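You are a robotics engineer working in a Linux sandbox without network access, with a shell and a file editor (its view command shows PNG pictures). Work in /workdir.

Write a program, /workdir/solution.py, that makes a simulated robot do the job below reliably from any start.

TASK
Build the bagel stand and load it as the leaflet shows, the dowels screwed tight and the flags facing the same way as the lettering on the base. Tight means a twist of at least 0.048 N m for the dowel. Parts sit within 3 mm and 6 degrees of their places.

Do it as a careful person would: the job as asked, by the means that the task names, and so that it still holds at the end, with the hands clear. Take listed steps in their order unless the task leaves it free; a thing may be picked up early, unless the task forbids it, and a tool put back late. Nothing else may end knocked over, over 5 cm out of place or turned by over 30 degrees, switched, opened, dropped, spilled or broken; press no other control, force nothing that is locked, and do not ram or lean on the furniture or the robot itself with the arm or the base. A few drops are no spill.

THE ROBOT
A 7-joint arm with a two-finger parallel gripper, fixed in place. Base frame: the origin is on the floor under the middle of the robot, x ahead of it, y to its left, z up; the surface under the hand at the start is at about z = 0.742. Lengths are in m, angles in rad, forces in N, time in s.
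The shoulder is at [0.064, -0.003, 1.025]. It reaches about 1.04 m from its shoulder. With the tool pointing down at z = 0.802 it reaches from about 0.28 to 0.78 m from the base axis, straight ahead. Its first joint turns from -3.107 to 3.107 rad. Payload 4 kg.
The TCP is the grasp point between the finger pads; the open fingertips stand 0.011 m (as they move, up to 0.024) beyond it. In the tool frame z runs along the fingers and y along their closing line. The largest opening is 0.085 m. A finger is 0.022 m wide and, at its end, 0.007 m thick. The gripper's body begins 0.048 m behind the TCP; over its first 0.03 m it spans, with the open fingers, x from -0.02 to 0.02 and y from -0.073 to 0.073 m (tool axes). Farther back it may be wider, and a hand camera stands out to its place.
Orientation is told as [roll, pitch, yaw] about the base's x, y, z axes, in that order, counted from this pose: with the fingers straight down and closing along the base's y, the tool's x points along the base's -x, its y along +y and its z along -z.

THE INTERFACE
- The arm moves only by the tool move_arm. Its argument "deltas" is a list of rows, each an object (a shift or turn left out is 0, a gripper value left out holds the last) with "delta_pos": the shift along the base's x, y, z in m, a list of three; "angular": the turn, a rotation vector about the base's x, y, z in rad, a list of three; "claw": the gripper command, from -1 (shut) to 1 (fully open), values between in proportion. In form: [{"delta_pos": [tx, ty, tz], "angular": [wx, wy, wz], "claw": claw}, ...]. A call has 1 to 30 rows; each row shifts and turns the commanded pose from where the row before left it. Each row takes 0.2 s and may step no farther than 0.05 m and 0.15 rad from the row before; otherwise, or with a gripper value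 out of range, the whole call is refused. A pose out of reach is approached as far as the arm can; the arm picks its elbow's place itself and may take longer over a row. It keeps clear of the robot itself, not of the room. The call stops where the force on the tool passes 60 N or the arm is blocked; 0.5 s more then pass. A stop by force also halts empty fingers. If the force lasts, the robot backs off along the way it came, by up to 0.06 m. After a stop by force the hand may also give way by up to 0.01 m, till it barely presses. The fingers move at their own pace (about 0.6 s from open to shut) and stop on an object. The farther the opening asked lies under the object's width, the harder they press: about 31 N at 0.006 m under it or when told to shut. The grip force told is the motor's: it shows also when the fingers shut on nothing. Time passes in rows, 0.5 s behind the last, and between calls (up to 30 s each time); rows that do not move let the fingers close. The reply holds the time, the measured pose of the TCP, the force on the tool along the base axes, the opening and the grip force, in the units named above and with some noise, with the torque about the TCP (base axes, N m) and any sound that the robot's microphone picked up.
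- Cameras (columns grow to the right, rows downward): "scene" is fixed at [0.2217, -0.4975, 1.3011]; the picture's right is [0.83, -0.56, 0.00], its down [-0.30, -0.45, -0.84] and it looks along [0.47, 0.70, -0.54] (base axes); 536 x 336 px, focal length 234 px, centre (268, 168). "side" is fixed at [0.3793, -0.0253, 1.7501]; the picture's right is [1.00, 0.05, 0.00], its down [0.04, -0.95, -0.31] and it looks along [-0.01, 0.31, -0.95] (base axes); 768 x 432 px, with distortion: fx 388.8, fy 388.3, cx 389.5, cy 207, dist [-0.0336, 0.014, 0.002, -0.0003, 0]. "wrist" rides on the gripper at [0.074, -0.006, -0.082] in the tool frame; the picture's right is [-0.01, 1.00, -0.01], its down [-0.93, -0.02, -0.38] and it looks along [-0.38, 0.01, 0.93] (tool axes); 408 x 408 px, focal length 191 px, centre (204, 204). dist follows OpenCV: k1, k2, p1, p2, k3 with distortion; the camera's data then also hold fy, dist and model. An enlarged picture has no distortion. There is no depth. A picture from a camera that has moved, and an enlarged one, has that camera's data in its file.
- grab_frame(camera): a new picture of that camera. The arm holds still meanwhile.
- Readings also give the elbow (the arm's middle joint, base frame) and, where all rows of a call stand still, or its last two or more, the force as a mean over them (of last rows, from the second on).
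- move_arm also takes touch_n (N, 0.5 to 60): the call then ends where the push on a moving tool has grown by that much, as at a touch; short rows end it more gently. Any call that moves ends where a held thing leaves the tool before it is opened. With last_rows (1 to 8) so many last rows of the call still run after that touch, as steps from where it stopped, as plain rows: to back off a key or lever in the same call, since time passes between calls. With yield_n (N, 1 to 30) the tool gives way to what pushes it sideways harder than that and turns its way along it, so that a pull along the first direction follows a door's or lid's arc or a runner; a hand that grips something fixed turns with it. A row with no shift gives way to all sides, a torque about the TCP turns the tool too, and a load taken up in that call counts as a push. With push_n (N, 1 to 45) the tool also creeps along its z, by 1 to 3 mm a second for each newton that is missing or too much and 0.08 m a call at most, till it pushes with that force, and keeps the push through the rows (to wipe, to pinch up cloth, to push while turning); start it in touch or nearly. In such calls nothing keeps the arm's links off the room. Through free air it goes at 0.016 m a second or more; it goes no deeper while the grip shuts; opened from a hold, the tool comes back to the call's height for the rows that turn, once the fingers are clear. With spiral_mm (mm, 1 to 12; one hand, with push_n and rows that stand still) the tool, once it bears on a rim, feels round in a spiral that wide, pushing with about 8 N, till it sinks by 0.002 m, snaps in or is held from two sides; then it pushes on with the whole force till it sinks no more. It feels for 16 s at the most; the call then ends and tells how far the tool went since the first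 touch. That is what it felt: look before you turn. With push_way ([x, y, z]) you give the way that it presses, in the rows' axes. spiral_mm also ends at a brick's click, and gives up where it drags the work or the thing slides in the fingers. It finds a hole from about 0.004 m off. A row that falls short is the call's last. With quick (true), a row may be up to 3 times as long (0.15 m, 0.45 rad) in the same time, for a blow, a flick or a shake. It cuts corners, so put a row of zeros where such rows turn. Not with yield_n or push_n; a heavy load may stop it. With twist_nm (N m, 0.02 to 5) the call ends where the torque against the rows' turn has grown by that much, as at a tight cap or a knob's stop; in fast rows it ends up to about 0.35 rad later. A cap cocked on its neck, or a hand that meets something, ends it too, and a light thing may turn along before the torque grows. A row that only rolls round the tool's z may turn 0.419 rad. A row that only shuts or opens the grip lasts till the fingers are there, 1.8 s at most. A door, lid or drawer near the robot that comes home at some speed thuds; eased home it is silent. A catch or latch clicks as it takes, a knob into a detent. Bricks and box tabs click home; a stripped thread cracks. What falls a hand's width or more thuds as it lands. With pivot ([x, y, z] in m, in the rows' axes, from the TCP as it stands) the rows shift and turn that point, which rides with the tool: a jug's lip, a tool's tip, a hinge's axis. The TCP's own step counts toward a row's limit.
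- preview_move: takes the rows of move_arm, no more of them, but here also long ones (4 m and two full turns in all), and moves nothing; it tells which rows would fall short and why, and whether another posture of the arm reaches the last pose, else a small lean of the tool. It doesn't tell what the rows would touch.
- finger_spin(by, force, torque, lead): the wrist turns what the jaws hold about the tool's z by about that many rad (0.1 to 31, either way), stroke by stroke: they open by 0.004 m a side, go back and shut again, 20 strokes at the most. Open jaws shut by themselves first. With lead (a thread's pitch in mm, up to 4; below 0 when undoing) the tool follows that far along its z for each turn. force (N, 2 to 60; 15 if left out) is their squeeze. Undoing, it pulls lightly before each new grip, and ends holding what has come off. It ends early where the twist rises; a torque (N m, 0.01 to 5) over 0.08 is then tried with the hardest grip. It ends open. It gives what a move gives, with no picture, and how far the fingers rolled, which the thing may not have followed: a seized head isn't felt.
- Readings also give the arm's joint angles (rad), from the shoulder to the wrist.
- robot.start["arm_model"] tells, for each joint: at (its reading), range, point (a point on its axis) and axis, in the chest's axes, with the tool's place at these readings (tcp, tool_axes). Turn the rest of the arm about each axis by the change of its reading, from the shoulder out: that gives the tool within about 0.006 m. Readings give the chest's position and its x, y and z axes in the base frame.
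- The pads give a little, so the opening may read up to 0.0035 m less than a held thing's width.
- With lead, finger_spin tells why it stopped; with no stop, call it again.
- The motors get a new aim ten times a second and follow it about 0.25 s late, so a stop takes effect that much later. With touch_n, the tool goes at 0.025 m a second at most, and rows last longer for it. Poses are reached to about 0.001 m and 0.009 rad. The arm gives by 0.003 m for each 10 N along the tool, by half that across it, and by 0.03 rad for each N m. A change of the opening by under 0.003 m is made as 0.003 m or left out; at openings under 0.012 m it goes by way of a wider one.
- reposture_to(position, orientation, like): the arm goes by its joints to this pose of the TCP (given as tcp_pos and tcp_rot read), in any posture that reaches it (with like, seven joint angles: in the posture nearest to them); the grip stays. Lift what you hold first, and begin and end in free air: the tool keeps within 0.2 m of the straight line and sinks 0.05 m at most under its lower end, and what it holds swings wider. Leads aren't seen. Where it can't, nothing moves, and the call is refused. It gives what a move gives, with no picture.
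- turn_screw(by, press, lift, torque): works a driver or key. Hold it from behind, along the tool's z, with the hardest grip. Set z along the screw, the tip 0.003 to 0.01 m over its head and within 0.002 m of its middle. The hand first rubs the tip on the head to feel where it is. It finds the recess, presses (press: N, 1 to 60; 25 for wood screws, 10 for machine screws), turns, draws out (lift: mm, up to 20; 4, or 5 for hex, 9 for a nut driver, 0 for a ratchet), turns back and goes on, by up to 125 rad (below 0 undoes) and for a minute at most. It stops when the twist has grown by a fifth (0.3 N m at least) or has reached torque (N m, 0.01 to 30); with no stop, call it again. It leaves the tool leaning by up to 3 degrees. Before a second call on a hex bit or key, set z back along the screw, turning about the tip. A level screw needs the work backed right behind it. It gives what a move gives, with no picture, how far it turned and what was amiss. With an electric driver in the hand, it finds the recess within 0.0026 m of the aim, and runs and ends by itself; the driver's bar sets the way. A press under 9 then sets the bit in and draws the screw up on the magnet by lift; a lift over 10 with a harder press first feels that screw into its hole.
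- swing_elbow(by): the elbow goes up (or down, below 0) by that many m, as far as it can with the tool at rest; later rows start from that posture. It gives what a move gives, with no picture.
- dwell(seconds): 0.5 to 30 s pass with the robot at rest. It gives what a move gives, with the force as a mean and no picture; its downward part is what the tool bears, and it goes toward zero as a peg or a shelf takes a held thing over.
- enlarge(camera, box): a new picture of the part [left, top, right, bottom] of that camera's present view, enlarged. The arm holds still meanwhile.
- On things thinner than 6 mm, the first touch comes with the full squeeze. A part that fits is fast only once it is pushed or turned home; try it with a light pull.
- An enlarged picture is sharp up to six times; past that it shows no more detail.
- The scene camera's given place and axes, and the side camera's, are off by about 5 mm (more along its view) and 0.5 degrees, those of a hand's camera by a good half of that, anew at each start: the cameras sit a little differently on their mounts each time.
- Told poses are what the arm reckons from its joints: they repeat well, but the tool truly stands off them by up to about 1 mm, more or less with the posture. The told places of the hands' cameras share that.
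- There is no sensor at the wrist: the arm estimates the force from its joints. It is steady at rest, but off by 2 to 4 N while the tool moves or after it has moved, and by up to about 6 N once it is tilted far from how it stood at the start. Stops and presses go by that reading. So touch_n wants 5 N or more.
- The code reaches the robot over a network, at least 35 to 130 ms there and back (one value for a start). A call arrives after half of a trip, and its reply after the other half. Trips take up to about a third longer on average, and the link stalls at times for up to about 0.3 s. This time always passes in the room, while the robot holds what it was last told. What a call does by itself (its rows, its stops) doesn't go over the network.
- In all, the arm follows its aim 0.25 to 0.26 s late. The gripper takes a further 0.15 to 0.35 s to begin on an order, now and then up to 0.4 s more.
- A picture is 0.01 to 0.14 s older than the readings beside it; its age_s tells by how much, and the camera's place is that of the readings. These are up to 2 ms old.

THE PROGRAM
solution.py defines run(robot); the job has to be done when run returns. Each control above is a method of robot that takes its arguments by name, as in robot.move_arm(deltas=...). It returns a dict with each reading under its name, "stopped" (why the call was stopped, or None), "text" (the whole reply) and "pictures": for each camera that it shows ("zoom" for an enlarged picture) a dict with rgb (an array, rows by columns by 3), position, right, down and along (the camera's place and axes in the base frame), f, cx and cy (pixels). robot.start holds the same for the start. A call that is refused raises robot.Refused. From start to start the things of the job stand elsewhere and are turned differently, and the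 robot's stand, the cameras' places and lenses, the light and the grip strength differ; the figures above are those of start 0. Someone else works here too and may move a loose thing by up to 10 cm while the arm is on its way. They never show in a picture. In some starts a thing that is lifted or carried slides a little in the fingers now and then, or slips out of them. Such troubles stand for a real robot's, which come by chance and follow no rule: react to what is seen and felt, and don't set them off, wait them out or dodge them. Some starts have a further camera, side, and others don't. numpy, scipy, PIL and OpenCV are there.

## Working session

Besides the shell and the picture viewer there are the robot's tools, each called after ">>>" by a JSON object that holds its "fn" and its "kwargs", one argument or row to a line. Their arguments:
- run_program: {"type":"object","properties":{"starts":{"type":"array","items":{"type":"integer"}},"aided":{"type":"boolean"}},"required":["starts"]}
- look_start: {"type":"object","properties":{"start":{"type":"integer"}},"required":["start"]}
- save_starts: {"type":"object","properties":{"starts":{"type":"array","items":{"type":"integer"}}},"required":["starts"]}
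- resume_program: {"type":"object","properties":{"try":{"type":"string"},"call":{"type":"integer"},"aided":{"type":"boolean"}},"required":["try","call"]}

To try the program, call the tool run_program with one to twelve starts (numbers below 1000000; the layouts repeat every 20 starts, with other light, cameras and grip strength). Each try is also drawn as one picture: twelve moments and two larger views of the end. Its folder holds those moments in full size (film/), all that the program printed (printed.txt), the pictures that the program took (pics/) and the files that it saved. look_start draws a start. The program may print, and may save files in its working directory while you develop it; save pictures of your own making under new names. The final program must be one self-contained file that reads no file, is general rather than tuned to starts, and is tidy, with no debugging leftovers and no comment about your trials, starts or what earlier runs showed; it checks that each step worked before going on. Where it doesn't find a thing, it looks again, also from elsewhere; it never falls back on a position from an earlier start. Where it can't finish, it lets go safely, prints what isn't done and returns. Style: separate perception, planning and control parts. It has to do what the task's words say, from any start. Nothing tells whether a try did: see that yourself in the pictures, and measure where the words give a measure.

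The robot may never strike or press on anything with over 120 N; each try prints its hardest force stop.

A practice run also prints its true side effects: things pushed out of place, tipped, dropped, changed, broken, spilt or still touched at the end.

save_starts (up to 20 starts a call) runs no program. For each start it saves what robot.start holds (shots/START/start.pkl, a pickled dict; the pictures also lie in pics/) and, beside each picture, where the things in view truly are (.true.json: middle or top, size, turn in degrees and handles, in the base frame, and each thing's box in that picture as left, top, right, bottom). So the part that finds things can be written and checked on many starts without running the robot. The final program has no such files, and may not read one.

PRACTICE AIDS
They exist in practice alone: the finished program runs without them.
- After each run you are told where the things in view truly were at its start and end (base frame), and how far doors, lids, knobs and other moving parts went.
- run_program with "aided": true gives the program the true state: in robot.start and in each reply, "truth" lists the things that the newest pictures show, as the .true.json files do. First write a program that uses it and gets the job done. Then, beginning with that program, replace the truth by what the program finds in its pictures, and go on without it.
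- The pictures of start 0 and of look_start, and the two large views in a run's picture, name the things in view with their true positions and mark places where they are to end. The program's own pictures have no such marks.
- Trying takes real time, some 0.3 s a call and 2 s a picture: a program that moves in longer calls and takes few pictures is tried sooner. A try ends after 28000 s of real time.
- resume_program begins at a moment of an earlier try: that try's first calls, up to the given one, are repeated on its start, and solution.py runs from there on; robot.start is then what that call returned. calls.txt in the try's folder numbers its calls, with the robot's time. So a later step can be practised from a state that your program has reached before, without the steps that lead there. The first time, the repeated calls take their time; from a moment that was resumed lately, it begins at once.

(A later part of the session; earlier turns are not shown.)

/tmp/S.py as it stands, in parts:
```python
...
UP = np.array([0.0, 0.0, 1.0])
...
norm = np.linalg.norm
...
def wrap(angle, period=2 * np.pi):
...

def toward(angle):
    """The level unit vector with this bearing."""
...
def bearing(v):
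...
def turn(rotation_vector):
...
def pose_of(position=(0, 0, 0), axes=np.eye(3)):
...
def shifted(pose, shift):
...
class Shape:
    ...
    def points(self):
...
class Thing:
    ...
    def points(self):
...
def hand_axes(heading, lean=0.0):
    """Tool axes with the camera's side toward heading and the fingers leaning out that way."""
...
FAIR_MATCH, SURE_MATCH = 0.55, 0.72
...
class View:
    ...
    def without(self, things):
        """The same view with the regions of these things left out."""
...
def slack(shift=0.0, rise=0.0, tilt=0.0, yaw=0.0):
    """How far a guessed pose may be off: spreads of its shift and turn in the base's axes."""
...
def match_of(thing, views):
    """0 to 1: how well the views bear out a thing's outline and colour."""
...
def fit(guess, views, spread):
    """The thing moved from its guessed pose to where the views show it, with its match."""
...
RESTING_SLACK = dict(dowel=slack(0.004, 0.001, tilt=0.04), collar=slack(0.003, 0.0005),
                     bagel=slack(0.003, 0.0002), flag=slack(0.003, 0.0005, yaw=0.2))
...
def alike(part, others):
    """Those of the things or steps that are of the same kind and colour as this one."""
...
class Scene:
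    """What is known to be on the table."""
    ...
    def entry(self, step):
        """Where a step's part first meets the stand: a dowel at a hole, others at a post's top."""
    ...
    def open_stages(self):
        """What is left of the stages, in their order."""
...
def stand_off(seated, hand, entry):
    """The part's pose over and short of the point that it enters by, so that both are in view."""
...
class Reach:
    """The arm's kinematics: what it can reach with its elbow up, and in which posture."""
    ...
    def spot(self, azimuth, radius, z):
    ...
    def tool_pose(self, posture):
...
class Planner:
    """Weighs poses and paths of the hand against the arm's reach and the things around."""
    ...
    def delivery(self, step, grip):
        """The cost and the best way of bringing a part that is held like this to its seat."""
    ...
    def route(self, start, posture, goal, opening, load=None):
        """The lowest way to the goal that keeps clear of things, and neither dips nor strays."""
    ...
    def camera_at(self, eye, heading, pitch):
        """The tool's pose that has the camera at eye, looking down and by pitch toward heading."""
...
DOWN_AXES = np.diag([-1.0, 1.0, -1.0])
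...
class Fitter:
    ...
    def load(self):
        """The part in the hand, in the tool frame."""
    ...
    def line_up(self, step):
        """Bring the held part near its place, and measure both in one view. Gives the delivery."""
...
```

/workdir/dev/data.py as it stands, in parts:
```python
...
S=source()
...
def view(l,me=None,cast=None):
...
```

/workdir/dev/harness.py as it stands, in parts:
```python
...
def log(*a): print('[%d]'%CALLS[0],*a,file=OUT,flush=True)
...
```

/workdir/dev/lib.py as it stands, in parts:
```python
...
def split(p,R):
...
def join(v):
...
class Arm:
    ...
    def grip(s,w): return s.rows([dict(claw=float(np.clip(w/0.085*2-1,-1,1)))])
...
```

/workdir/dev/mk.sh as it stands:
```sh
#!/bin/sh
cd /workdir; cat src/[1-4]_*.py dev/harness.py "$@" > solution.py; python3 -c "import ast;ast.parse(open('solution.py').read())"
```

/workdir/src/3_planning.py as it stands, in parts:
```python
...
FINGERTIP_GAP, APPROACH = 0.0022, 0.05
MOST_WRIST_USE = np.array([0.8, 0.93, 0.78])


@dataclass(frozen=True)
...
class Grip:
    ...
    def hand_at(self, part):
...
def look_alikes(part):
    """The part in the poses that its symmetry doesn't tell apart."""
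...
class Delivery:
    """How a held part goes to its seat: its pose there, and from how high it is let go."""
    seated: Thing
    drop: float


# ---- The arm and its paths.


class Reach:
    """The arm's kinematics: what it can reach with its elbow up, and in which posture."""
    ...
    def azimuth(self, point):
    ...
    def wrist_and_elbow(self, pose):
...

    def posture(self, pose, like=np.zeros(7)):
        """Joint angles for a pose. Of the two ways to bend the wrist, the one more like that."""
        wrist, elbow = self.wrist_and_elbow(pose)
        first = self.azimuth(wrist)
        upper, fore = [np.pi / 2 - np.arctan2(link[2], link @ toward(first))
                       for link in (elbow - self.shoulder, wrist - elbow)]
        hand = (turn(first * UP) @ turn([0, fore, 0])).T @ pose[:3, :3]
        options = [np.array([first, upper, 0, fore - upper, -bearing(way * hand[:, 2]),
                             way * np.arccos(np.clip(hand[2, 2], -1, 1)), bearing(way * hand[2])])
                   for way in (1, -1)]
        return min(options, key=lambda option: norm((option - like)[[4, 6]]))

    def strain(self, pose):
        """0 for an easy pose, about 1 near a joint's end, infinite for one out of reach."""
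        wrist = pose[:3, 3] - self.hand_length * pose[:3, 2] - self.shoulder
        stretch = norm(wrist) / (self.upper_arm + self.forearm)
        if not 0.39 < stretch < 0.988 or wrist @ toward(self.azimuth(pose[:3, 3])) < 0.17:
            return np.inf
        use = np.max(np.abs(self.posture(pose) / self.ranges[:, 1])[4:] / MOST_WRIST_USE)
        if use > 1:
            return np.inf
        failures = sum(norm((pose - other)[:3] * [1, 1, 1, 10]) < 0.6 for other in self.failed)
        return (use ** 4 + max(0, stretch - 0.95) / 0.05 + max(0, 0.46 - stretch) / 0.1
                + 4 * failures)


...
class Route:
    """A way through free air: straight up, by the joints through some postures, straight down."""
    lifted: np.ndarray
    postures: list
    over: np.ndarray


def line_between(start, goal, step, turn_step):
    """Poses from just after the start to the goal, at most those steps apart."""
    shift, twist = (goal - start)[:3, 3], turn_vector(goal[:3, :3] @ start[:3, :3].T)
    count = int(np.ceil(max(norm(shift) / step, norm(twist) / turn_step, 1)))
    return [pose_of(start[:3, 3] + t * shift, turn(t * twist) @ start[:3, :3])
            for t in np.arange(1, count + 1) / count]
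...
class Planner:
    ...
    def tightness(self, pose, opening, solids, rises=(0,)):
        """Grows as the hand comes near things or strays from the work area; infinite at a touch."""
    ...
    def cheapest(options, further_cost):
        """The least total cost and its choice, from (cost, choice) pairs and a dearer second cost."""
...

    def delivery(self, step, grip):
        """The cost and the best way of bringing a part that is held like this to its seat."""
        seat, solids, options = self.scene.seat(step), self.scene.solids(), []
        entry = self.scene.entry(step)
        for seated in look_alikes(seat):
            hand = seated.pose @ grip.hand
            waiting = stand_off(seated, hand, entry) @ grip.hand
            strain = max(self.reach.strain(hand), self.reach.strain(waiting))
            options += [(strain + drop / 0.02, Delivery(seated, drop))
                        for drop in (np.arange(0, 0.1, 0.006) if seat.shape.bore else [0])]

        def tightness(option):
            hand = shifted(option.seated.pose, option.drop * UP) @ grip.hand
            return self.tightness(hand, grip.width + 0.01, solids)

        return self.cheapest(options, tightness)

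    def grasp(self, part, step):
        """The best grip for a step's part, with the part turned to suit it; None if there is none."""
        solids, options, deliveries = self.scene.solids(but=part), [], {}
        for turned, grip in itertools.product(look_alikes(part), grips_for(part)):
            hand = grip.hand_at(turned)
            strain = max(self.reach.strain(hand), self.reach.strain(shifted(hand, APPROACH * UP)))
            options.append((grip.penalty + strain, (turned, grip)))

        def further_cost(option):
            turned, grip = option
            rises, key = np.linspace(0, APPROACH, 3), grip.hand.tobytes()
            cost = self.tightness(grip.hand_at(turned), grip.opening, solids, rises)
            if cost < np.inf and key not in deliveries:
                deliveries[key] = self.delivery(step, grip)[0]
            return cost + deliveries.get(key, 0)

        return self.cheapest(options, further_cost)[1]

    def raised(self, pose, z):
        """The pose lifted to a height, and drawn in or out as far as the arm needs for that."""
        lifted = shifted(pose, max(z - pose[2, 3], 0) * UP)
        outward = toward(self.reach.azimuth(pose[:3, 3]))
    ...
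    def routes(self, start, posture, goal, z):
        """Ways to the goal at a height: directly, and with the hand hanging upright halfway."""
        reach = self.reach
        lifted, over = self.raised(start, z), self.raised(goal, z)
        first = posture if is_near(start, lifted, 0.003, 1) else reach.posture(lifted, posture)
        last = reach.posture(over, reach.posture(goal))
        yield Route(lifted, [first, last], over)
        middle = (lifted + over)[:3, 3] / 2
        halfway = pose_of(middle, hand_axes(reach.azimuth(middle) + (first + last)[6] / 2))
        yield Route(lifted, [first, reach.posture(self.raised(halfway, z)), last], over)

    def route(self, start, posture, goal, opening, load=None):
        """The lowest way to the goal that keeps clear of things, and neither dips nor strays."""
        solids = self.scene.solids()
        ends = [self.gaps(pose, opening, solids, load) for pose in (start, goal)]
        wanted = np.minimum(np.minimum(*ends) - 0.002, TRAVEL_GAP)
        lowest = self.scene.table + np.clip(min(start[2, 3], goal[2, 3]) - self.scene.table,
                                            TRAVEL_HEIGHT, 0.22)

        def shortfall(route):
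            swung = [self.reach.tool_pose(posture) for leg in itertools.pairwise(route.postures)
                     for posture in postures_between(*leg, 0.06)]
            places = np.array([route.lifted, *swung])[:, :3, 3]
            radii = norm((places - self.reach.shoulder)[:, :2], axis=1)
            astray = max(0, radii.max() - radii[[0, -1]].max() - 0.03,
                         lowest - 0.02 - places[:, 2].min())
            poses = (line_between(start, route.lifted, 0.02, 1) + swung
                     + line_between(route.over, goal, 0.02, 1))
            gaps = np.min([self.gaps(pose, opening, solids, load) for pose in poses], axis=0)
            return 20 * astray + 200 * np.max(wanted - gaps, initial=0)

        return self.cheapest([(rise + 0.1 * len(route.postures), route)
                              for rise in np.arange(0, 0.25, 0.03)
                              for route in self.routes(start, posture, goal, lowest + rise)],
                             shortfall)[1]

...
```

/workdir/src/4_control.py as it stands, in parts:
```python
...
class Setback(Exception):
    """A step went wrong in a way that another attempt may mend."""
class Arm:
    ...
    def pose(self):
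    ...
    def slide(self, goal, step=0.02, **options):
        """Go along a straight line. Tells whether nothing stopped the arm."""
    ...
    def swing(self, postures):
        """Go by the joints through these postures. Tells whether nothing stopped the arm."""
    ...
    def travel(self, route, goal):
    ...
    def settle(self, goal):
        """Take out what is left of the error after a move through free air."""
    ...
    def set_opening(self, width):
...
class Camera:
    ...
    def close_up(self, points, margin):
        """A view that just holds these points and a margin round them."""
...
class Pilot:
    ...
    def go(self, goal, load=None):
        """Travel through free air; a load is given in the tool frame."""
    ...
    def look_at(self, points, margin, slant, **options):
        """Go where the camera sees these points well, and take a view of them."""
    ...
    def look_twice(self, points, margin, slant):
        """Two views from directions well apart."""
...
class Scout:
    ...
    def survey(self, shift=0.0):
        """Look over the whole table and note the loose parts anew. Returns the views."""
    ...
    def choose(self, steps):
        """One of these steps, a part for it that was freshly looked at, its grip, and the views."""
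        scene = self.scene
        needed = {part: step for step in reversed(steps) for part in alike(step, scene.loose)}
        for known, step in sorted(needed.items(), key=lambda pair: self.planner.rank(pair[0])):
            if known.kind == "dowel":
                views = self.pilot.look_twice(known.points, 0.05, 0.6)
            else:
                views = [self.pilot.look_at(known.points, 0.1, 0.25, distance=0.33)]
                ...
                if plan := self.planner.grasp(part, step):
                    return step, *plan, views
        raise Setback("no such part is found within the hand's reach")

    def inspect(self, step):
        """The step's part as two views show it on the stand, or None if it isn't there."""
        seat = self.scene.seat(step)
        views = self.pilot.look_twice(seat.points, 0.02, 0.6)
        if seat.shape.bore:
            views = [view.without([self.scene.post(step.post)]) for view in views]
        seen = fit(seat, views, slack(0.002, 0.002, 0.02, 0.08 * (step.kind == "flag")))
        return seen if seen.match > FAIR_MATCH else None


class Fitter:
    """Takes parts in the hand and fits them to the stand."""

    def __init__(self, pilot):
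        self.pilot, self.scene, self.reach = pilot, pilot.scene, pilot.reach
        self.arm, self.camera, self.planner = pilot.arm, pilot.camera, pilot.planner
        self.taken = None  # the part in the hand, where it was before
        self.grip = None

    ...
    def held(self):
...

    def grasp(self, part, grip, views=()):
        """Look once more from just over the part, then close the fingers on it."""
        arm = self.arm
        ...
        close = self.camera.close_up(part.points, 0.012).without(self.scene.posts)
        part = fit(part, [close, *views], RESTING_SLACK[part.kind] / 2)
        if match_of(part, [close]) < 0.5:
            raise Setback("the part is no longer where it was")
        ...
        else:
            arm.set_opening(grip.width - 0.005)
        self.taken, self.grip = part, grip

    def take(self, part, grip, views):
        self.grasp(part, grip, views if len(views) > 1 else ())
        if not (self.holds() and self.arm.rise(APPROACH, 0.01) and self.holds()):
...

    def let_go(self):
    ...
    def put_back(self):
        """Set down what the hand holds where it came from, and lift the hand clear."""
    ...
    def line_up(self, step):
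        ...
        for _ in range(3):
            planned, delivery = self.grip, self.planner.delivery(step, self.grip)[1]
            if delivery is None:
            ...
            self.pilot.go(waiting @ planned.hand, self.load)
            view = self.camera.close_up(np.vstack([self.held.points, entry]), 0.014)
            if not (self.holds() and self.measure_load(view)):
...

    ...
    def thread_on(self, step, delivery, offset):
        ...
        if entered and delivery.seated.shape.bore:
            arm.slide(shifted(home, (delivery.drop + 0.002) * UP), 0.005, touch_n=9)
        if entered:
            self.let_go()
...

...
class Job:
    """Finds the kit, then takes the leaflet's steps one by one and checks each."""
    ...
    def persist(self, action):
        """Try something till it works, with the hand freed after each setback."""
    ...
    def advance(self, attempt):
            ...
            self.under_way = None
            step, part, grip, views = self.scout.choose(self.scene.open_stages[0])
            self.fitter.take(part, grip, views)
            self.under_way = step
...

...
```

```bash
cd /workdir && python3 - <<'E'
p='src/4_control.py'; s=open(p).read()
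s=s.replace('''    def grasp(self, part, grip, views=()):''','''    def grasp(self, part, grip):''')
s=s.replace('''        part = fit(part, [close, *views], RESTING_SLACK[part.kind] / 2)
        if match_of(part, [close]) < 0.5:''','''        part = fit(part, [close], slack(0.002, 0.0003, yaw=0.05))
        if part.match < 0.5:''')
s=s.replace('''    def take(self, part, grip, views):
        self.grasp(part, grip, views if len(views) > 1 else ())''','''    def take(self, part, grip):
        self.grasp(part, grip)''')
s=s.replace("return step, *plan, views","return step, *plan")
s=s.replace('''"""One of these steps, a part for it that was freshly looked at, its grip, and the views."""''','''"""One of these steps, a part for it that was freshly looked at, and its grip."""''')
s=s.replace('''            step, part, grip, views = self.scout.choose(self.scene.open_stages[0])
            self.fitter.take(part, grip, views)''','''            step, part, grip = self.scout.choose(self.scene.open_stages[0])
            self.fitter.take(part, grip)''')
s=s.replace("arm.set_opening(grip.width - 0.005)","arm.set_opening(max(grip.width - 0.005, grip.width / 3))")
open(p,'w').write(s)
E
cat > dev/drop1.py <<'E'

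def drop_on_route(j,step,frac):
    f,arm,pl=j.fitter,j.pilot.arm,j.pilot.planner
    d=pl.delivery(step,f.grip)[1]; goal=stand_off(d.seated,d.seated.pose@f.grip.hand,j.scene.entry(step))@f.grip.hand
    r=pl.route(arm.pose,arm.posture,goal,arm.opening,f.load)
    if frac>=1: arm.travel(r,goal)
    else:
        arm.slide(r.lifted,0.03); P=np.array(r.postures); t=frac*(len(P)-1); k=int(t)
        if frac>0: arm.swing(list(P[1:k+1])+[P[k]+(t-k)*(P[k+1]-P[k])])
    at=f.held.middle; f.let_go(); j.robot.dwell(seconds=4); return at
def MAIN(j):
    rng=np.random.default_rng(SEED); j.scout.survey(); sc=j.scene
    def tr():
        j.robot.grab_frame(camera='scene'); return {i:(t.get('name',t.get('what')),np.array(t['middle'])) for i,t in enumerate(j.robot.truth)} if isinstance(j.robot.truth,list) else j.robot.truth
    parts=[p for p in sc.loose if p.kind in KINDS]
    for part in parts:
        step=[s for st in sc.stages for s in alike(part,st)]; step=step[rng.integers(len(step))]
        try:
            plan=j.pilot.planner.grasp(part,step)
            if not plan: continue
            j.fitter.take(*plan); frac=rng.uniform(0,1.25); at=drop_on_route(j,step,frac)
            j.robot.grab_frame(camera='scene'); EXTRA.setdefault('drops',[]).append((part.kind,part.colour,part.middle,at,j.robot.truth))
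        except Setback: j.fitter.put_back()
    j.scout.survey()
E
echo "SEED=1; KINDS=('collar','bagel','flag')" > /tmp/k.py; python3 dev/res.py 034_start41 3 /tmp/k.py dev/drop1.py
```

```text
resume at call 182
```

>>> {"fn": "resume_program", "kwargs": {
  "try": "034_start41",
  "call": 182,
  "aided": true
}}

```text
start 41: the program ran to its end; ended at 1126 s after 279 calls; force stops 0; side effects: bs bagel21 was dropped, not set down; picture: runs/035_start41/film.png
truly, at the start (base frame, m): collar middle [0.387, 0.649, 0.742], turned 3.0 degrees; plain mini bagel middle [0.463, 0.454, 0.745], turned 179.0 degrees; plain mini bagel middle [0.397, 0.776, 0.745], turned -62.0 degrees; plain mini bagel middle [0.464, 0.131, 0.745], turned 131.0 degrees; plain flag middle [0.561, 0.473, 0.758], turned -76.0 degrees; collar middle [0.249, 0.351, 0.742], turned 57.0 degrees; cocoa mini bagel middle [0.352, 0.289, 0.745], turned 142.0 degrees; cocoa mini bagel middle [0.158, 0.47, 0.745], turned -99.0 degrees; cocoa flag middle [0.557, 0.387, 0.758], turned -4.0 degrees; collar middle [0.368, 0.189, 0.742], turned 54.0 degrees; green tea mini bagel middle [0.572, 0.231, 0.745], turned -98.0 degrees; green tea mini bagel middle [0.485, 0.295, 0.745], turned -2.0 degrees; green tea mini bagel middle [0.169, 0.56, 0.745], turned 28.0 degrees; green tea flag middle [0.465, 0.591, 0.758], turned 81.0 degrees; dowel middle [0.215, 0.718, 0.809], turned -154.0 degrees; dowel middle [0.236, 0.676, 0.809], turned -154.0 degrees
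truly, at the end (base frame, m): 
done 3 cpu 34 [36] let_go   [('heard', 'thud')]; [70]  the held thing left the tool; the comman  [('heard', 'thud')]; [128] let_go   [('heard', 'thud')]; [149] let_go   [('heard', 'thud')]; [150]    [('heard', 'thud')]; [168] let_go   [('heard', 'thud')]; [182] let_go   [('heard', 'thud')]; [202] let_go   [('heard', 'thud')]; [216] let_go   [('heard', 'thud')]; [230] let_go   [('heard', 'thud')]; [260] SETBACK grasp the part is no longer where it was
```

View /workdir/runs/035_start41/film.png

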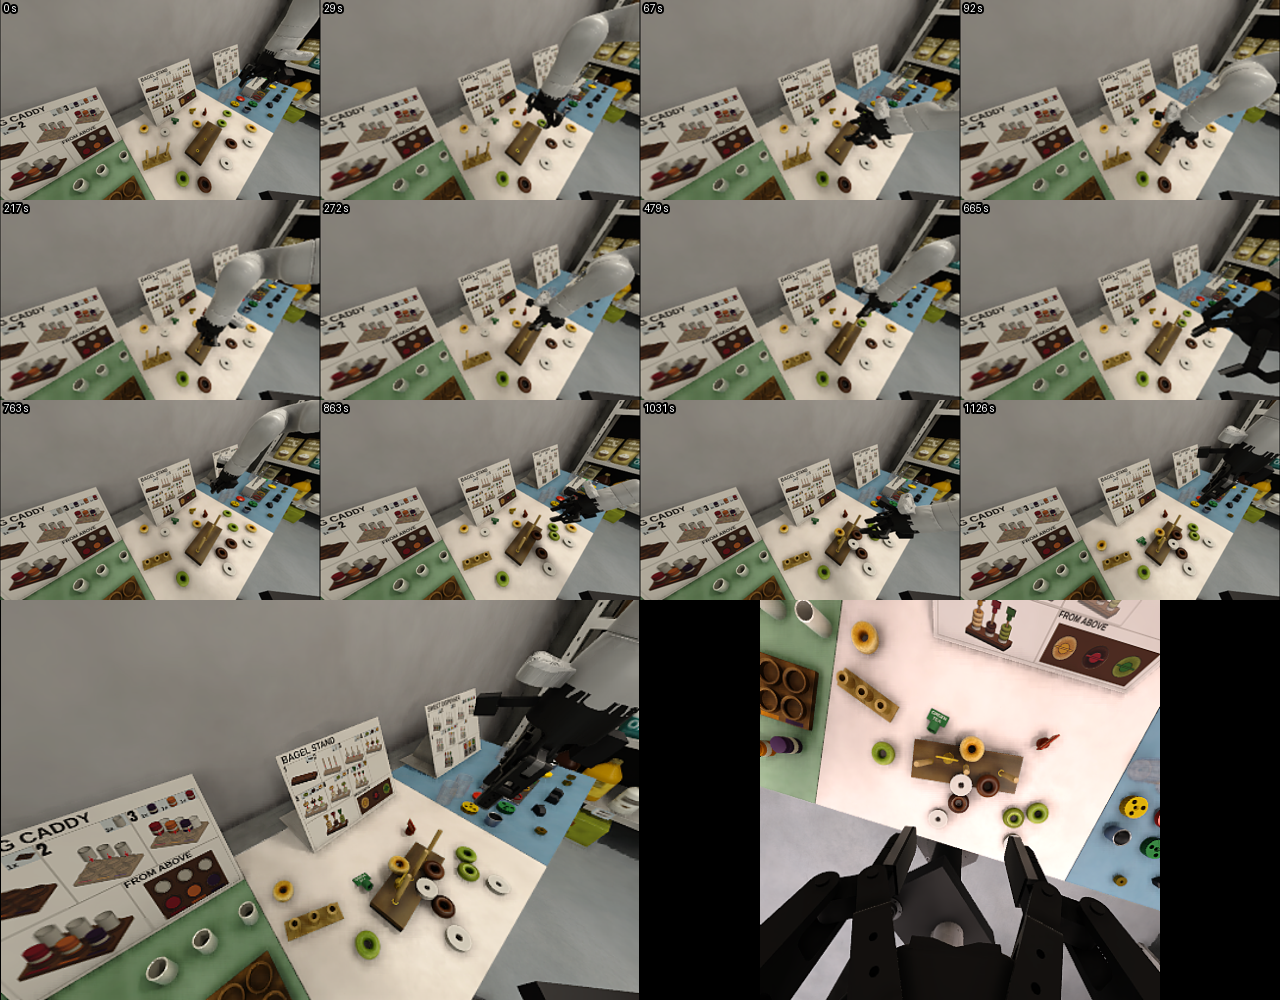

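```bash
cd /workdir && python3 - <<'E'
import pickle,numpy as np
np.set_printoptions(precision=3,suppress=True)
x=pickle.load(open('runs/035_start41/x.pkl','rb'))
print(x['drops'][0][4][0])
for k,c,m,at,tr in x['drops']: print(k,c,m,at)
for t in x['drops'][-1][4]: print({a:b for a,b in t.items() if a in('name','what','middle','size')})
E
```

```text
Traceback (most recent call last):
  File "<stdin>", line 4, in <module>
IndexError: list index out of range
```

```bash
cd /workdir && python3 - <<'E'
import re,pickle,numpy as np
np.set_printoptions(precision=3,suppress=True)
x=pickle.load(open('runs/034_start41/x.pkl','rb')); T=x['table']
cur=None
for l in open('runs/034_start41/log.txt'):
    if 'CHOSE' in l:
        if cur: print(cur)
        cur=' '.join(l.split()[2:4])+' '+re.search(r'lean \S+',l).group(0)+':'
    m=re.search(r'(move_arm|reposture_to) line_up.* t(\d+) \[([^\]]*)\].* q \[([^\]]*)\]',l)
    if m: cur+=' %s t%s z%.2f q(%s)'%(m.group(1)[0],m.group(2),float(m.group(3).split()[2])-T,','.join(m.group(4).split()[4:]))
print(cur)
x=pickle.load(open('runs/035_start41/x.pkl','rb'))
for k,c,m,at,tr in x['drops']: print(k,c,(np.linalg.inv(x['pose'])@np.append(at,1))[:3])
E
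grep -E '^\[(64[2-9]|65[0-3])\]' runs/034_start41/log.txt | sed -E "s/\{'position[^}]*\}//; s/ q \[.*//" | grep -v pic| cut -c1-150
```

```text
beech dowel lean 0.25: r t86 z0.17 q(-0.,0.7,0.1)
beech dowel lean 0.25: m t262 z0.20 q(-0.1,1.,0.) r t264 z0.20 q(0.,0.7,-0.1) m t266 z0.17 q(0.,0.6,-0.1)
beech dowel lean 0.25:
beech dowel lean 0.25: m t474 z0.20 q(0.,1.1,-0.) r t477 z0.20 q(-0.1,0.7,0.2) m t478 z0.17 q(-0.1,0.6,0.2)
white collar lean 0.65: m t661 z0.31 q(2.4,-1.2,-1.3)
white collar lean 0.65: m t726 z0.38 q(2.5,-1.3,-1.4) r t730 z0.64 q(1.4,-1.2,-0.6) r t734 z0.83 q(0.4,-1.1,0.2) r t738 z0.77 q(-0.7,-1.,1.) r t742 z0.54 q(-1.7,-0.8,1.7) r t745 z0.38 q(-2.8,-0.7,2.5) m t748 z0.19 q(-1.7,-0.2,1.3)
white collar lean 0.65: m t796 z0.20 q(0.2,0.4,-0.2) r t799 z0.22 q(-0.6,0.1,0.5) r t802 z0.20 q(-1.3,-0.1,1.2) m t803 z0.19 q(-1.2,-0.1,1.2)
white collar lean 0.65: m t854 z0.14 q(2.3,-0.9,-0.6) r t857 z0.20 q(1.8,-0.4,-1.3)
brown bagel lean 0.65: m t929 z0.20 q(-2.2,-0.9,1.) r t932 z0.20 q(-1.4,-0.1,1.3) m t933 z0.19 q(-1.3,-0.1,1.2)
golden bagel lean 0.65: m t996 z0.23 q(-2.2,-0.8,1.2) r t998 z0.23 q(-2.1,-0.3,1.8) m t1000 z0.19 q(-1.7,-0.2,1.4)
lime bagel lean 0.65: m t1066 z0.17 q(-1.2,0.2,1.8) r t1069 z0.19 q(-0.9,0.8,2.)
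brown bagel lean 0.65: m t1144 z0.14 q(-1.2,-0.2,1.9) r t1148 z0.19 q(-1.,-0.1,0.9)
lime bagel lean 0.65: m t1219 z0.17 q(-1.2,0.,0.9) r t1223 z0.19 q(-0.9,0.8,2.)
golden bagel lean 0.00: m t1297 z0.20 q(0.,1.3,0.2) r t1299 z0.20 q(0.,1.1,0.3) m t1300 z0.19 q(0.,1.1,0.3)
lime bagel lean 0.65: m t1422 z0.23 q(2.2,-0.3,-2.) r t1426 z0.23 q(2.1,-0.4,-1.6) m t1427 z0.19 q(1.8,-0.3,-1.3)
golden bagel lean 0.65: m t1490 z0.14 q(0.5,1.,-1.) r t1494 z0.20 q(-0.6,0.4,0.2) r t1498 z0.19 q(-1.7,-0.2,1.4)
red flag lean 0.30: m t1544 z0.23 q(0.2,1.1,-0.9) r t1553 z0.25 q(-0.3,1.3,1.8) r t1554 z0.25 q(-0.2,1.3,1.8)
yellow flag lean 0.00: m t1592 z0.20 q(-0.,1.7,1.1) r t1595 z0.25 q(0.,1.3,1.4)
green flag lean 0.30: m t1634 z0.26 q(-0.1,1.3,0.5) r t1637 z0.25 q(0.,1.1,-0.2)
bagel brown [-0.001 -0.046  0.153]
bagel lime [ 0.199 -0.078  0.077]
flag red [0.17  0.08  0.174]
bagel brown [ 0.058 -0.033  0.169]
bagel lime [ 0.095 -0.044  0.153]
bagel golden [ 0.04  -0.05   0.182]
bagel lime [-0.204 -0.002  0.188]
flag yellow [-0.042  0.013  0.193]
bagel golden [0.007 0.043 0.164]
collar white [-0.004 -0.04   0.156]
flag green [-0.004  0.12   0.122]
bagel golden [-0.259  0.238  0.095]
[642] move_arm poise 2  t1429 [0.4205 0.3735 0.9212] F [ 1.1 -0.3  0.6] op 0.0540 0.7N
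[643] move_arm poise 2  t1430 [0.4205 0.3745 0.921 ] F [1.  0.3 0.3] op 0.0540 1.2N
[644] move_arm thread_on 18 {'touch_n': 6} t1434 [0.4209 0.3749 0.8959] F [ 0.3  3.  -0.1] op 0.0540 0.6N
[645] move_arm thread_on 10 {'touch_n': 9} t1437 [0.4215 0.3734 0.8537] F [ 1.6  3.6 -0.4] op 0.0540 1.0N
[646] move_arm let_go 2  t1438 [0.4215 0.3734 0.8537] F [ 1.6  3.6 -0.4] op 0.0640 0.0N
[647] move_arm thread_on 6  t1440 [0.4208 0.3739 0.9343] F [0.5 1.6 0.5] op 0.0640 0.1N
[648] reposture_to inspect 0  t1444 [0.4983 0.234  0.9627] F [-1.   3.2  0.1] op 0.0640 0.0N
[650] reposture_to inspect 0  t1449 [0.7051 0.144  0.9758] F [ 0.  -0.5  2.2] op 0.0640 0.0N
[651] reposture_to inspect 0  t1453 [0.5275 0.2989 0.9779] F [ 3.5  0.9 -0.4] op 0.0640 0.0N
[652] reposture_to inspect 0  t1455 [0.5586 0.3633 0.992 ] F [-0.3  0.1  0.7] op 0.0640 0.1N
[653] fit inspect bagel lime m 1.00 d [ 2.5 -0.6  0.1] rot [-0.1  0.1 -0. ] [0.4234 0.3772 0.8315]
[653] STATE saved 13
```

```bash
cd /workdir && python3 - <<'E'
def sub(s,a,b,new):
    i=s.index(a); j=s.index(b,i); return s[:i]+new+s[j:]
p='src/3_planning.py'; s=open(p).read()
s=sub(s,"    def posture(self, pose, like=np.zeros(7)):","    def strain(self",'''    def postures(self, pose):
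        """Joint angles for a pose, with the wrist bent the one way and the other."""
        wrist, elbow = self.wrist_and_elbow(pose)
        first = self.azimuth(wrist)
        upper, fore = [np.pi / 2 - np.arctan2(link[2], link @ toward(first))
                       for link in (elbow - self.shoulder, wrist - elbow)]
        hand = (turn(first * UP) @ turn([0, fore, 0])).T @ pose[:3, :3]
        return [np.array([first, upper, 0, fore - upper, -bearing(way * hand[:, 2]),
                          way * np.arccos(np.clip(hand[2, 2], -1, 1)), bearing(way * hand[2])])
                for way in (1, -1)]

    def posture(self, pose, like=np.zeros(7)):
        return min(self.postures(pose), key=lambda option: norm((option - like)[[4, 6]]))

    def wrist_use(self, posture):
        return np.max(np.abs(posture / self.ranges[:, 1])[4:] / MOST_WRIST_USE)

    def usable_postures(self, pose):
        usable = [posture for posture in self.postures(pose) if self.wrist_use(posture) <= 1]
        return usable or [self.posture(pose)]

    def detour(self, posture, pose):
        """How far the joints have to turn from a posture to a pose."""
        return min(np.abs(other - posture).max() for other in self.usable_postures(pose))

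''')
s=s.replace("use = np.max(np.abs(self.posture(pose) / self.ranges[:, 1])[4:] / MOST_WRIST_USE)","use = self.wrist_use(self.posture(pose))")
s=sub(s,"    def delivery(self, step, grip):","        def tightness(option):",'''    def delivery(self, step, grip, posture=None):
        """The cost and the best way of bringing a part that is held like this to its seat."""
        seat, solids, options = self.scene.seat(step), self.scene.solids(), []
        entry = self.scene.entry(step)
        for seated in look_alikes(seat):
            hand = seated.pose @ grip.hand
            waiting = stand_off(seated, hand, entry) @ grip.hand
            cost = max(self.reach.strain(hand), self.reach.strain(waiting))
            if posture is not None:
                cost += DETOUR_COST * self.reach.detour(posture, waiting)
            options += [(cost + drop / 0.02, Delivery(seated, waiting, drop))
                        for drop in (np.arange(0, 0.1, 0.006) if seat.shape.bore else [0])]

''')
s=sub(s,"            if cost < np.inf and key not in deliveries:","        return self.cheapest(options, further_cost)[1]",'''            if cost < np.inf and key not in deliveries:
                deliveries[key] = self.delivery(step, grip)
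            onward, delivery = deliveries.get(key, (np.inf, None))
            if delivery:
                posture = self.reach.posture(grip.hand_at(turned))
                onward += DETOUR_COST * self.reach.detour(posture, delivery.waiting)
            return cost + onward

''')
s=sub(s,'''    """How a held part goes to its seat''',"# ---- The arm and its paths.",'''    """A held part in its seat, the hand's pose before it goes in, and from how high it's let go."""
    seated: Thing
    waiting: np.ndarray
    drop: float


''')
s=s.replace("# ---- The arm and its paths.\n\n\n","# ---- The arm and its paths.\n\n")
s=s.replace("MOST_WRIST_USE = np.array([0.8, 0.93, 0.78])\n","MOST_WRIST_USE = np.array([0.8, 0.93, 0.78])\nDETOUR_COST = 0.25\n")
s=sub(s,"        last = reach.posture(over, reach.posture(goal))","    def route(self",'''        middle = (lifted + over)[:3, 3] / 2
        for final in reach.usable_postures(goal):
            last = reach.posture(over, final)
            halfway = pose_of(middle, hand_axes(reach.azimuth(middle) + (first + last)[6] / 2))
            yield Route(lifted, [first, last], over)
            yield Route(lifted, [first, reach.posture(self.raised(halfway, z)), last], over)

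''')
s=sub(s,"            astray = max(0, radii.max()","            poses = (line_between(start",'''            astray = max(0, radii.max() - radii[[0, -1]].max() - 0.03,
                         lowest - 0.02 - places[:, 2].min(),
                         places[:, 2].max() - places[[0, -1], 2].max() - 0.06)
''')
s=s.replace('''[(rise + 0.1 * len(route.postures), route)
                              for rise in np.arange(0, 0.25, 0.03)''','''[(rise + 0.04 * route.length, route)
                              for rise in np.arange(0, 0.25, 0.03)''')
s=s.replace('''    over: np.ndarray

''','''    over: np.ndarray

    @property
    def length(self):
        """The joints' turn, with a radian more for each leg."""
        return np.sum(np.abs(np.diff(self.postures, axis=0)).max(axis=1) + 1)

''',1)
open(p,'w').write(s)

p='src/4_control.py'; s=open(p).read()
s=sub(s,"    def inspect(self, step):","class Fitter:",'''    def inspect(self, step):
        """The step's part as two views show it on the stand, or None if it isn't there.

        Its place is taken against its post in the same views, so the camera's errors cancel.
        """
        seat, post = self.scene.seat(step), self.scene.post(step.post)
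        views = self.pilot.look_twice(seat.points, 0.025, 0.6)
        seen = fit(seat, [view.without([post] if seat.shape.bore else []) for view in views],
                   slack(0.002, 0.002, 0.03, 0.1 * (step.kind == "flag")))
        if seat.shape.bore:
            post = replace(post, hidden_under=seen.points[:, 2].max())
        found = fit(post, [view.without([seen] if step.kind == "flag" else []) for view in views],
                    slack(0.001))
        error = (found.position - post.position) * (found.match > FAIR_MATCH)
        return seen.at(shifted(seen.pose, -error)) if seen.match > FAIR_MATCH else None


''')
s=sub(s,"            planned, delivery = self.grip, self.planner.delivery(step, self.grip)[1]","            view = self.camera.close_up(np.vstack",'''            planned = self.grip
            _, delivery = self.planner.delivery(step, planned, self.arm.posture)
            if delivery is None:
                raise Setback("the part can't be brought to its place as it is held")
            seated = delivery.seated
            self.pilot.go(delivery.waiting, self.load)
''')
s=s.replace('''            arm.slide(shifted(home, (delivery.drop + 0.002) * UP), 0.005, touch_n=9)
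''','''            low = shifted(home, (delivery.drop + 0.0015) * UP)
            if arm.slide(low, 0.005, touch_n=9):
                arm.settle(low)
''')
open(p,'w').write(s)
E
cat > dev/drop1.py <<'E'

def drop_on_route(j,step,frac):
    f,arm,pl=j.fitter,j.pilot.arm,j.pilot.planner
    goal=pl.delivery(step,f.grip,arm.posture)[1].waiting
    r=pl.route(arm.pose,arm.posture,goal,arm.opening,f.load)
    if frac>=1: arm.travel(r,goal)
    else:
        arm.slide(r.lifted,0.03); P=np.array(r.postures); t=frac*(len(P)-1); k=int(t)
        if frac>0: arm.swing(list(P[1:k+1])+[P[k]+(t-k)*(P[k+1]-P[k])])
    at=f.held.middle; f.let_go(); j.robot.dwell(seconds=4); return at
def run2(robot):
    j=Job(robot); j.persist(j.prepare)
    rng=np.random.default_rng(int(robot.start['tcp_pos'][0]*1e4)); sc=j.scene
    parts=[p for k in('dowel','flag','collar') for p in sc.loose if p.kind==k]+list({p.colour:p for p in sc.loose if p.kind=='bagel'}.values())
    for part in parts:
        step=[s for st in sc.stages for s in alike(part,st)]; step=step[rng.integers(len(step))]
        try:
            plan=j.pilot.planner.grasp(part,step)
            if not plan: continue
            j.fitter.take(*plan); frac=rng.uniform(0 if part.kind=='dowel' else 0.6,1.1); at=drop_on_route(j,step,frac)
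            EXTRA.setdefault('drops',[]).append((part.kind,part.colour,part.middle,at))
        except Setback: j.fitter.put_back()
    EXTRA['survey']=[v.index for v in j.scout.survey()]; EXTRA['loose']=[(t.kind,t.colour,t.pose,t.match,t.hidden_under) for t in sc.loose]
    robot.grab_frame(camera='wrist'); tr=robot.truth; EXTRA['truth']=tr; EXTRA['sets']=[]
    for t in tr or []:
        m=np.array(t['middle'])
        if any(norm(l.middle-m)<0.008 for l in sc.loose) or m[2]<0.7: continue
        try:
            used=[]; idx=[]
            for k in range(4):
                v=j.pilot.look_at(m[None],0.1 if 'dowel' in str(t) else 0.06,0.55,side_cost=lambda s: sum(4*max(0,1.4-abs(wrap(s-u))) for u in used))
                used.append(bearing(v.eye-m)); idx.append(v.index)
            EXTRA['sets'].append((t,idx))
        except Setback: pass
E
dev/mk.sh dev/drop1.py; cat shots/0/*wrist*.true.json 2>/dev/null | head -c 400; ls shots/0 shots/0/pics
```

```text
shots/0:
pics
start.pkl

shots/0/pics:
000_scene.json
000_scene.png
000_scene.true.json
000_side.json
000_side.png
000_side.true.json
000_wrist.json
000_wrist.png
000_wrist.true.json
```

>>> {"fn": "run_program", "kwargs": {
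  "starts": [42],
  "aided": true
}}

```text
start 42: the program ran to its end; ended at 1 s after 7 calls; force stops 0; side effects: none; picture: runs/036_start42/film.png
truly, at the start (base frame, m): collar middle [0.156, 0.401, 0.754], turned 115.0 degrees; plain mini bagel middle [0.131, 0.654, 0.757], turned -62.0 degrees; plain mini bagel middle [0.245, 0.372, 0.757], turned -63.0 degrees; plain mini bagel middle [0.498, 0.415, 0.757], turned 20.0 degrees; plain flag middle [0.467, 0.482, 0.771], turned 157.0 degrees; collar middle [0.073, 0.456, 0.754], turned -65.0 degrees; cocoa mini bagel middle [0.316, 0.655, 0.757], turned -61.0 degrees; cocoa mini bagel middle [0.038, 0.615, 0.757], turned -172.0 degrees; green tea flag middle [0.383, 0.65, 0.771], turned -47.0 degrees; collar middle [0.106, 0.543, 0.754], turned 147.0 degrees; green tea mini bagel middle [0.328, 0.319, 0.757], turned 161.0 degrees; green tea mini bagel middle [0.447, 0.296, 0.757], turned -168.0 degrees; green tea mini bagel middle [0.509, 0.195, 0.757], turned 106.0 degrees; cocoa flag middle [0.433, 0.578, 0.771], turned -131.0 degrees; dowel middle [0.135, 0.775, 0.822], turned -116.0 degrees; dowel middle [0.178, 0.754, 0.822], turned -116.0 degrees
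truly, at the end (base frame, m): collar middle [0.156, 0.401, 0.754], turned 115.0 degrees; plain mini bagel middle [0.131, 0.654, 0.757], turned -62.0 degrees; plain mini bagel middle [0.245, 0.372, 0.757], turned -63.0 degrees; plain mini bagel middle [0.498, 0.415, 0.757], turned 20.0 degrees; plain flag middle [0.467, 0.482, 0.771], turned 157.0 degrees; collar middle [0.073, 0.456, 0.754], turned -65.0 degrees; cocoa mini bagel middle [0.316, 0.655, 0.757], turned -61.0 degrees; cocoa mini bagel middle [0.038, 0.615, 0.757], turned -172.0 degrees; green tea flag middle [0.383, 0.65, 0.771], turned -47.0 degrees; collar middle [0.106, 0.543, 0.754], turned 147.0 degrees; green tea mini bagel middle [0.328, 0.319, 0.757], turned 161.0 degrees; green tea mini bagel middle [0.447, 0.296, 0.757], turned -168.0 degrees; green tea mini bagel middle [0.509, 0.195, 0.757], turned 106.0 degrees; cocoa flag middle [0.433, 0.578, 0.771], turned -131.0 degrees; dowel middle [0.135, 0.775, 0.822], turned -116.0 degrees; dowel middle [0.178, 0.754, 0.822], turned -116.0 degrees
done 0 cpu 0 [7] SETBACK persist it found no way there; nothing moved; [7] CRASH Traceback (most recent call last):
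  File "solution.py", line 1987, in run
    try: run2(Spy(robot))
         ~~~~^^^^^^^^^^^^
  File "solution.py", line 2006, in run2
    j=Job(robot); j.persist(j.prepare)
                  ~~~~~~~~~^^^^^^^^^^^
  File "solution.py", line 1963, in g
    try: r=f(self,*a,**k)
           ~^^^^^^^^^^^^^
  File "solution.py", line 1864, in persist
    raise Setback(reason)
<run_path>.Setback: it found no way there; nothing moved
```

```bash
cd /workdir; cut -c1-420 runs/036_start42/calls.txt | head -4; python3 - <<'E'
import sys; sys.path.insert(0,'dev')
from data import *
np.set_printoptions(precision=3,suppress=True,linewidth=200)
L,x,s=load('036_start42'); st=x['start']
print(st['tcp_pos'],st['tcp_rot'],st['joint angles'],st['elbow'],st['arm_model']['range'])
r=S.Reach(st); sc=S.Scene(); pl=S.Planner(sc,r,x['mount'])
H=S.pose_of(st['tcp_pos'],S.DOWN_AXES); az=r.azimuth(H[:3,3])
g=pl.camera_at(r.spot(az,0.55,sc.table+0.46),az,-0.25)
ro=pl.route(H,np.array(st['joint angles']),g,0.085); print(np.array(ro.postures)); print(r.postures(g))
E
```

```text
1 0.1 s grab_frame
[0.0821, 0.4527, 1.0131] [0.0, 0.0, 0.0] [1.482, 0.375, -0.056, 1.501, 0.023, 1.267, 1.602] [0.079, 0.153, 1.4172] [[-3.05433, 3.05433], [-2.19911, 2.19911], [-3.05433, 3.05433], [0.03491, 2.53073], [-3.05433, 3.05433], [-2.04204, 2.04204], [-3.05433, 3.05433]]
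[[ 1.482  0.375 -0.056  1.501  0.023  1.267  1.602]
 [ 1.536  0.276  0.     1.354  0.003  1.332 -0.014]]
[array([ 1.536,  0.276,  0.   ,  1.354,  0.003,  1.332, -0.014]), array([ 1.536,  0.276,  0.   ,  1.354, -3.139, -1.332,  3.127])]
```

View /workdir/runs/036_start42/film.png

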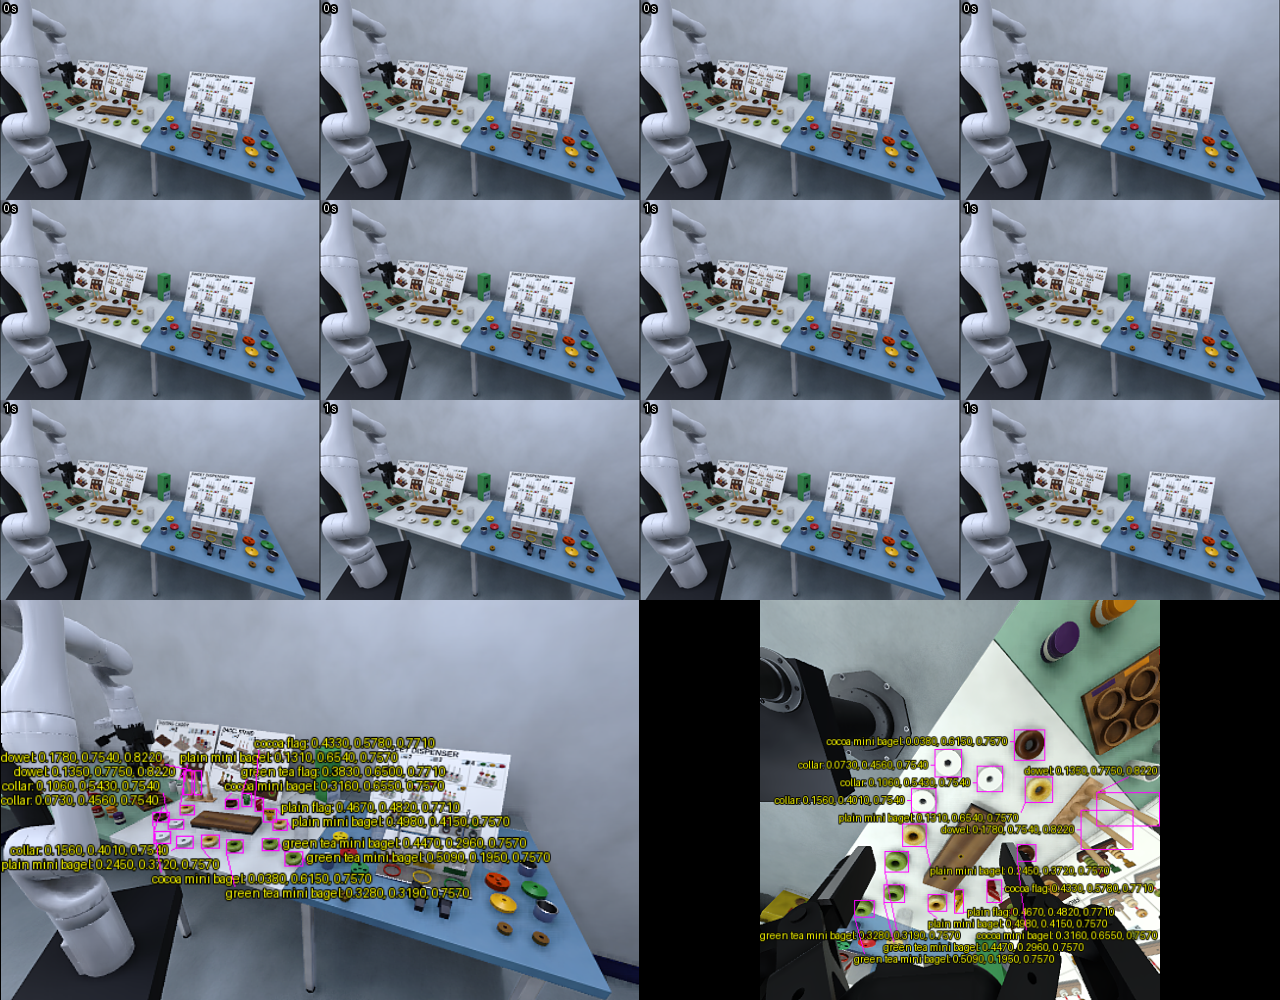

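```bash
cd /workdir && ls runs/036_start42 runs/036_start42/pics | head -30; for f in runs/036_start42/pics/000*.json; do echo $f; cut -c1-200 $f | head -3; done
```

```text
runs/036_start42:
calls.txt
d.pkl
film
film.png
log.txt
pics
printed.txt
solution.py
x.pkl

runs/036_start42/pics:
000_scene.json
000_scene.png
000_side.json
000_side.png
000_wrist.json
000_wrist.png
001_wrist.json
001_wrist.png
runs/036_start42/pics/000_scene.json
{"position": [0.4009, -0.497, 1.3128], "right": [0.9602, -0.2792, 0.0], "down": [-0.1235, -0.4248, -0.8968], "along": [0.2504, 0.8611, -0.4424], "f": 228.1, "cx": 268.0, "cy": 168.0, "age_s": 0.092}
runs/036_start42/pics/000_side.json
{"position": [0.4058, 0.0746, 1.7712], "right": [0.8726, 0.4884, 0.0], "down": [0.4549, -0.8127, -0.3641], "along": [-0.1778, 0.3177, -0.9314], "f": 393.6, "cx": 392.1, "cy": 221.6, "fy": 393.6, "dist
runs/036_start42/pics/000_wrist.json
{"position": [0.0001, 0.4589, 1.0951], "right": [-0.0097, 0.9984, 0.0548], "down": [0.9087, -0.0141, 0.4172], "along": [0.4172, 0.0538, -0.9072], "f": 169.6, "cx": 204.0, "cy": 204.0, "age_s": 0.018}
```

```bash
cd /workdir && cat > /tmp/e.py <<'E'

def run2(robot):
    j=Job(robot); arm=j.pilot.arm; q0=arm.posture
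    def rep(q,like=True,tag=''):
        pose=arm.reach.tool_pose(q); a=Rotation.from_matrix(pose[:3,:3]@DOWN_AXES).as_euler('xyz')
        try: arm.state=robot.reposture_to(position=pose[:3,3].tolist(),orientation=a.tolist(),**(dict(like=q.tolist()) if like else {})); print(tag,'ok',arm.posture); return True
        except robot.Refused as e: print(tag,'REFUSED',pose[:3,3],a); return False
    g=np.array([ 1.536,0.276,0.,1.354,0.003,1.332,-0.014])
    if rep(g,tag='direct'): rep(q0)
    if rep(g,False,'nolike'): rep(q0)
    for t in(0.05,0.25,0.5,0.75,0.9):
        if rep(q0+t*(g-q0),tag=t): rep(q0,tag='back')
    print(arm.slide(arm.reach.tool_pose(g)),arm.posture)
    rep(q0,tag='from goal')
E
dev/mk.sh /tmp/e.py
```

```text
(no output)
```

>>> {"fn": "resume_program", "kwargs": {
  "try": "036_start42",
  "call": 1
}}

```text
start 42: the program ran to its end; ended at 41 s after 15 calls; force stops 0; side effects: none; picture: runs/037_start42/film.png
truly, at the start (base frame, m): collar middle [0.156, 0.401, 0.754], turned 115.0 degrees; plain mini bagel middle [0.131, 0.654, 0.757], turned -62.0 degrees; plain mini bagel middle [0.245, 0.372, 0.757], turned -63.0 degrees; plain mini bagel middle [0.498, 0.415, 0.757], turned 20.0 degrees; plain flag middle [0.467, 0.482, 0.771], turned 157.0 degrees; collar middle [0.073, 0.456, 0.754], turned -65.0 degrees; cocoa mini bagel middle [0.316, 0.655, 0.757], turned -61.0 degrees; cocoa mini bagel middle [0.038, 0.615, 0.757], turned -172.0 degrees; green tea flag middle [0.383, 0.65, 0.771], turned -47.0 degrees; collar middle [0.106, 0.543, 0.754], turned 147.0 degrees; green tea mini bagel middle [0.328, 0.319, 0.757], turned 161.0 degrees; green tea mini bagel middle [0.447, 0.296, 0.757], turned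 -168.0 degrees; green tea mini bagel middle [0.509, 0.195, 0.757], turned 106.0 degrees; cocoa flag middle [0.433, 0.578, 0.771], turned -131.0 degrees; dowel middle [0.135, 0.775, 0.822], turned -116.0 degrees; dowel middle [0.178, 0.754, 0.822], turned -116.0 degrees
truly, at the end (base frame, m): collar middle [0.156, 0.401, 0.754], turned 115.0 degrees; plain mini bagel middle [0.131, 0.654, 0.757], turned -62.0 degrees; plain mini bagel middle [0.245, 0.372, 0.757], turned -63.0 degrees; plain mini bagel middle [0.498, 0.415, 0.757], turned 20.0 degrees; plain flag middle [0.467, 0.482, 0.771], turned 157.0 degrees; collar middle [0.073, 0.456, 0.754], turned -65.0 degrees; cocoa mini bagel middle [0.316, 0.655, 0.757], turned -61.0 degrees; cocoa mini bagel middle [0.038, 0.615, 0.757], turned -172.0 degrees; green tea flag middle [0.383, 0.65, 0.771], turned -47.0 degrees; collar middle [0.106, 0.543, 0.754], turned 147.0 degrees; green tea mini bagel middle [0.328, 0.319, 0.757], turned 161.0 degrees; green tea mini bagel middle [0.447, 0.296, 0.757], turned -168.0 degrees; green tea mini bagel middle [0.509, 0.195, 0.757], turned 106.0 degrees; cocoa flag middle [0.433, 0.578, 0.771], turned -131.0 degrees; dowel middle [0.135, 0.775, 0.822], turned -116.0 degrees; dowel middle [0.178, 0.754, 0.822], turned -116.0 degrees
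direct REFUSED [0.0763 0.4835 1.1065] [ 0.0005  0.1796 -1.6191]
nolike ok [ 1.388  0.29  -0.213  1.346  0.075  1.339 -0.07 ]
 ok [ 1.442  0.38  -0.11   1.497  0.04   1.271  1.583]
0.05 ok [ 1.456  0.372 -0.096  1.494  0.038  1.271  1.503]
back ok [ 1.438  0.379 -0.117  1.499  0.045  1.269  1.585]
0.25 ok [ 1.491  0.349 -0.051  1.468  0.023  1.281  1.197]
back ok [ 1.457  0.374 -0.089  1.503  0.035  1.265  1.595]
0.5 ok [ 1.489  0.325 -0.056  1.429  0.021  1.293  0.791]
back ok [ 1.456  0.377 -0.093  1.501  0.037  1.267  1.59 ]
0.75 ok [1.534 0.304 0.002 1.386 0.003 1.321 0.4  ]
back ok [ 1.459  0.377 -0.089  1.501  0.037  1.267  1.592]
0.9 REFUSED [0.077  0.4813 1.0967] [ 0.0273  0.1592 -1.4552]
True [ 1.442  0.279 -0.131  1.353  0.044  1.33  -0.049]
from goal ok [ 1.445  0.379 -0.106  1.497  0.04   1.271  1.583]
done 0 cpu 0
```

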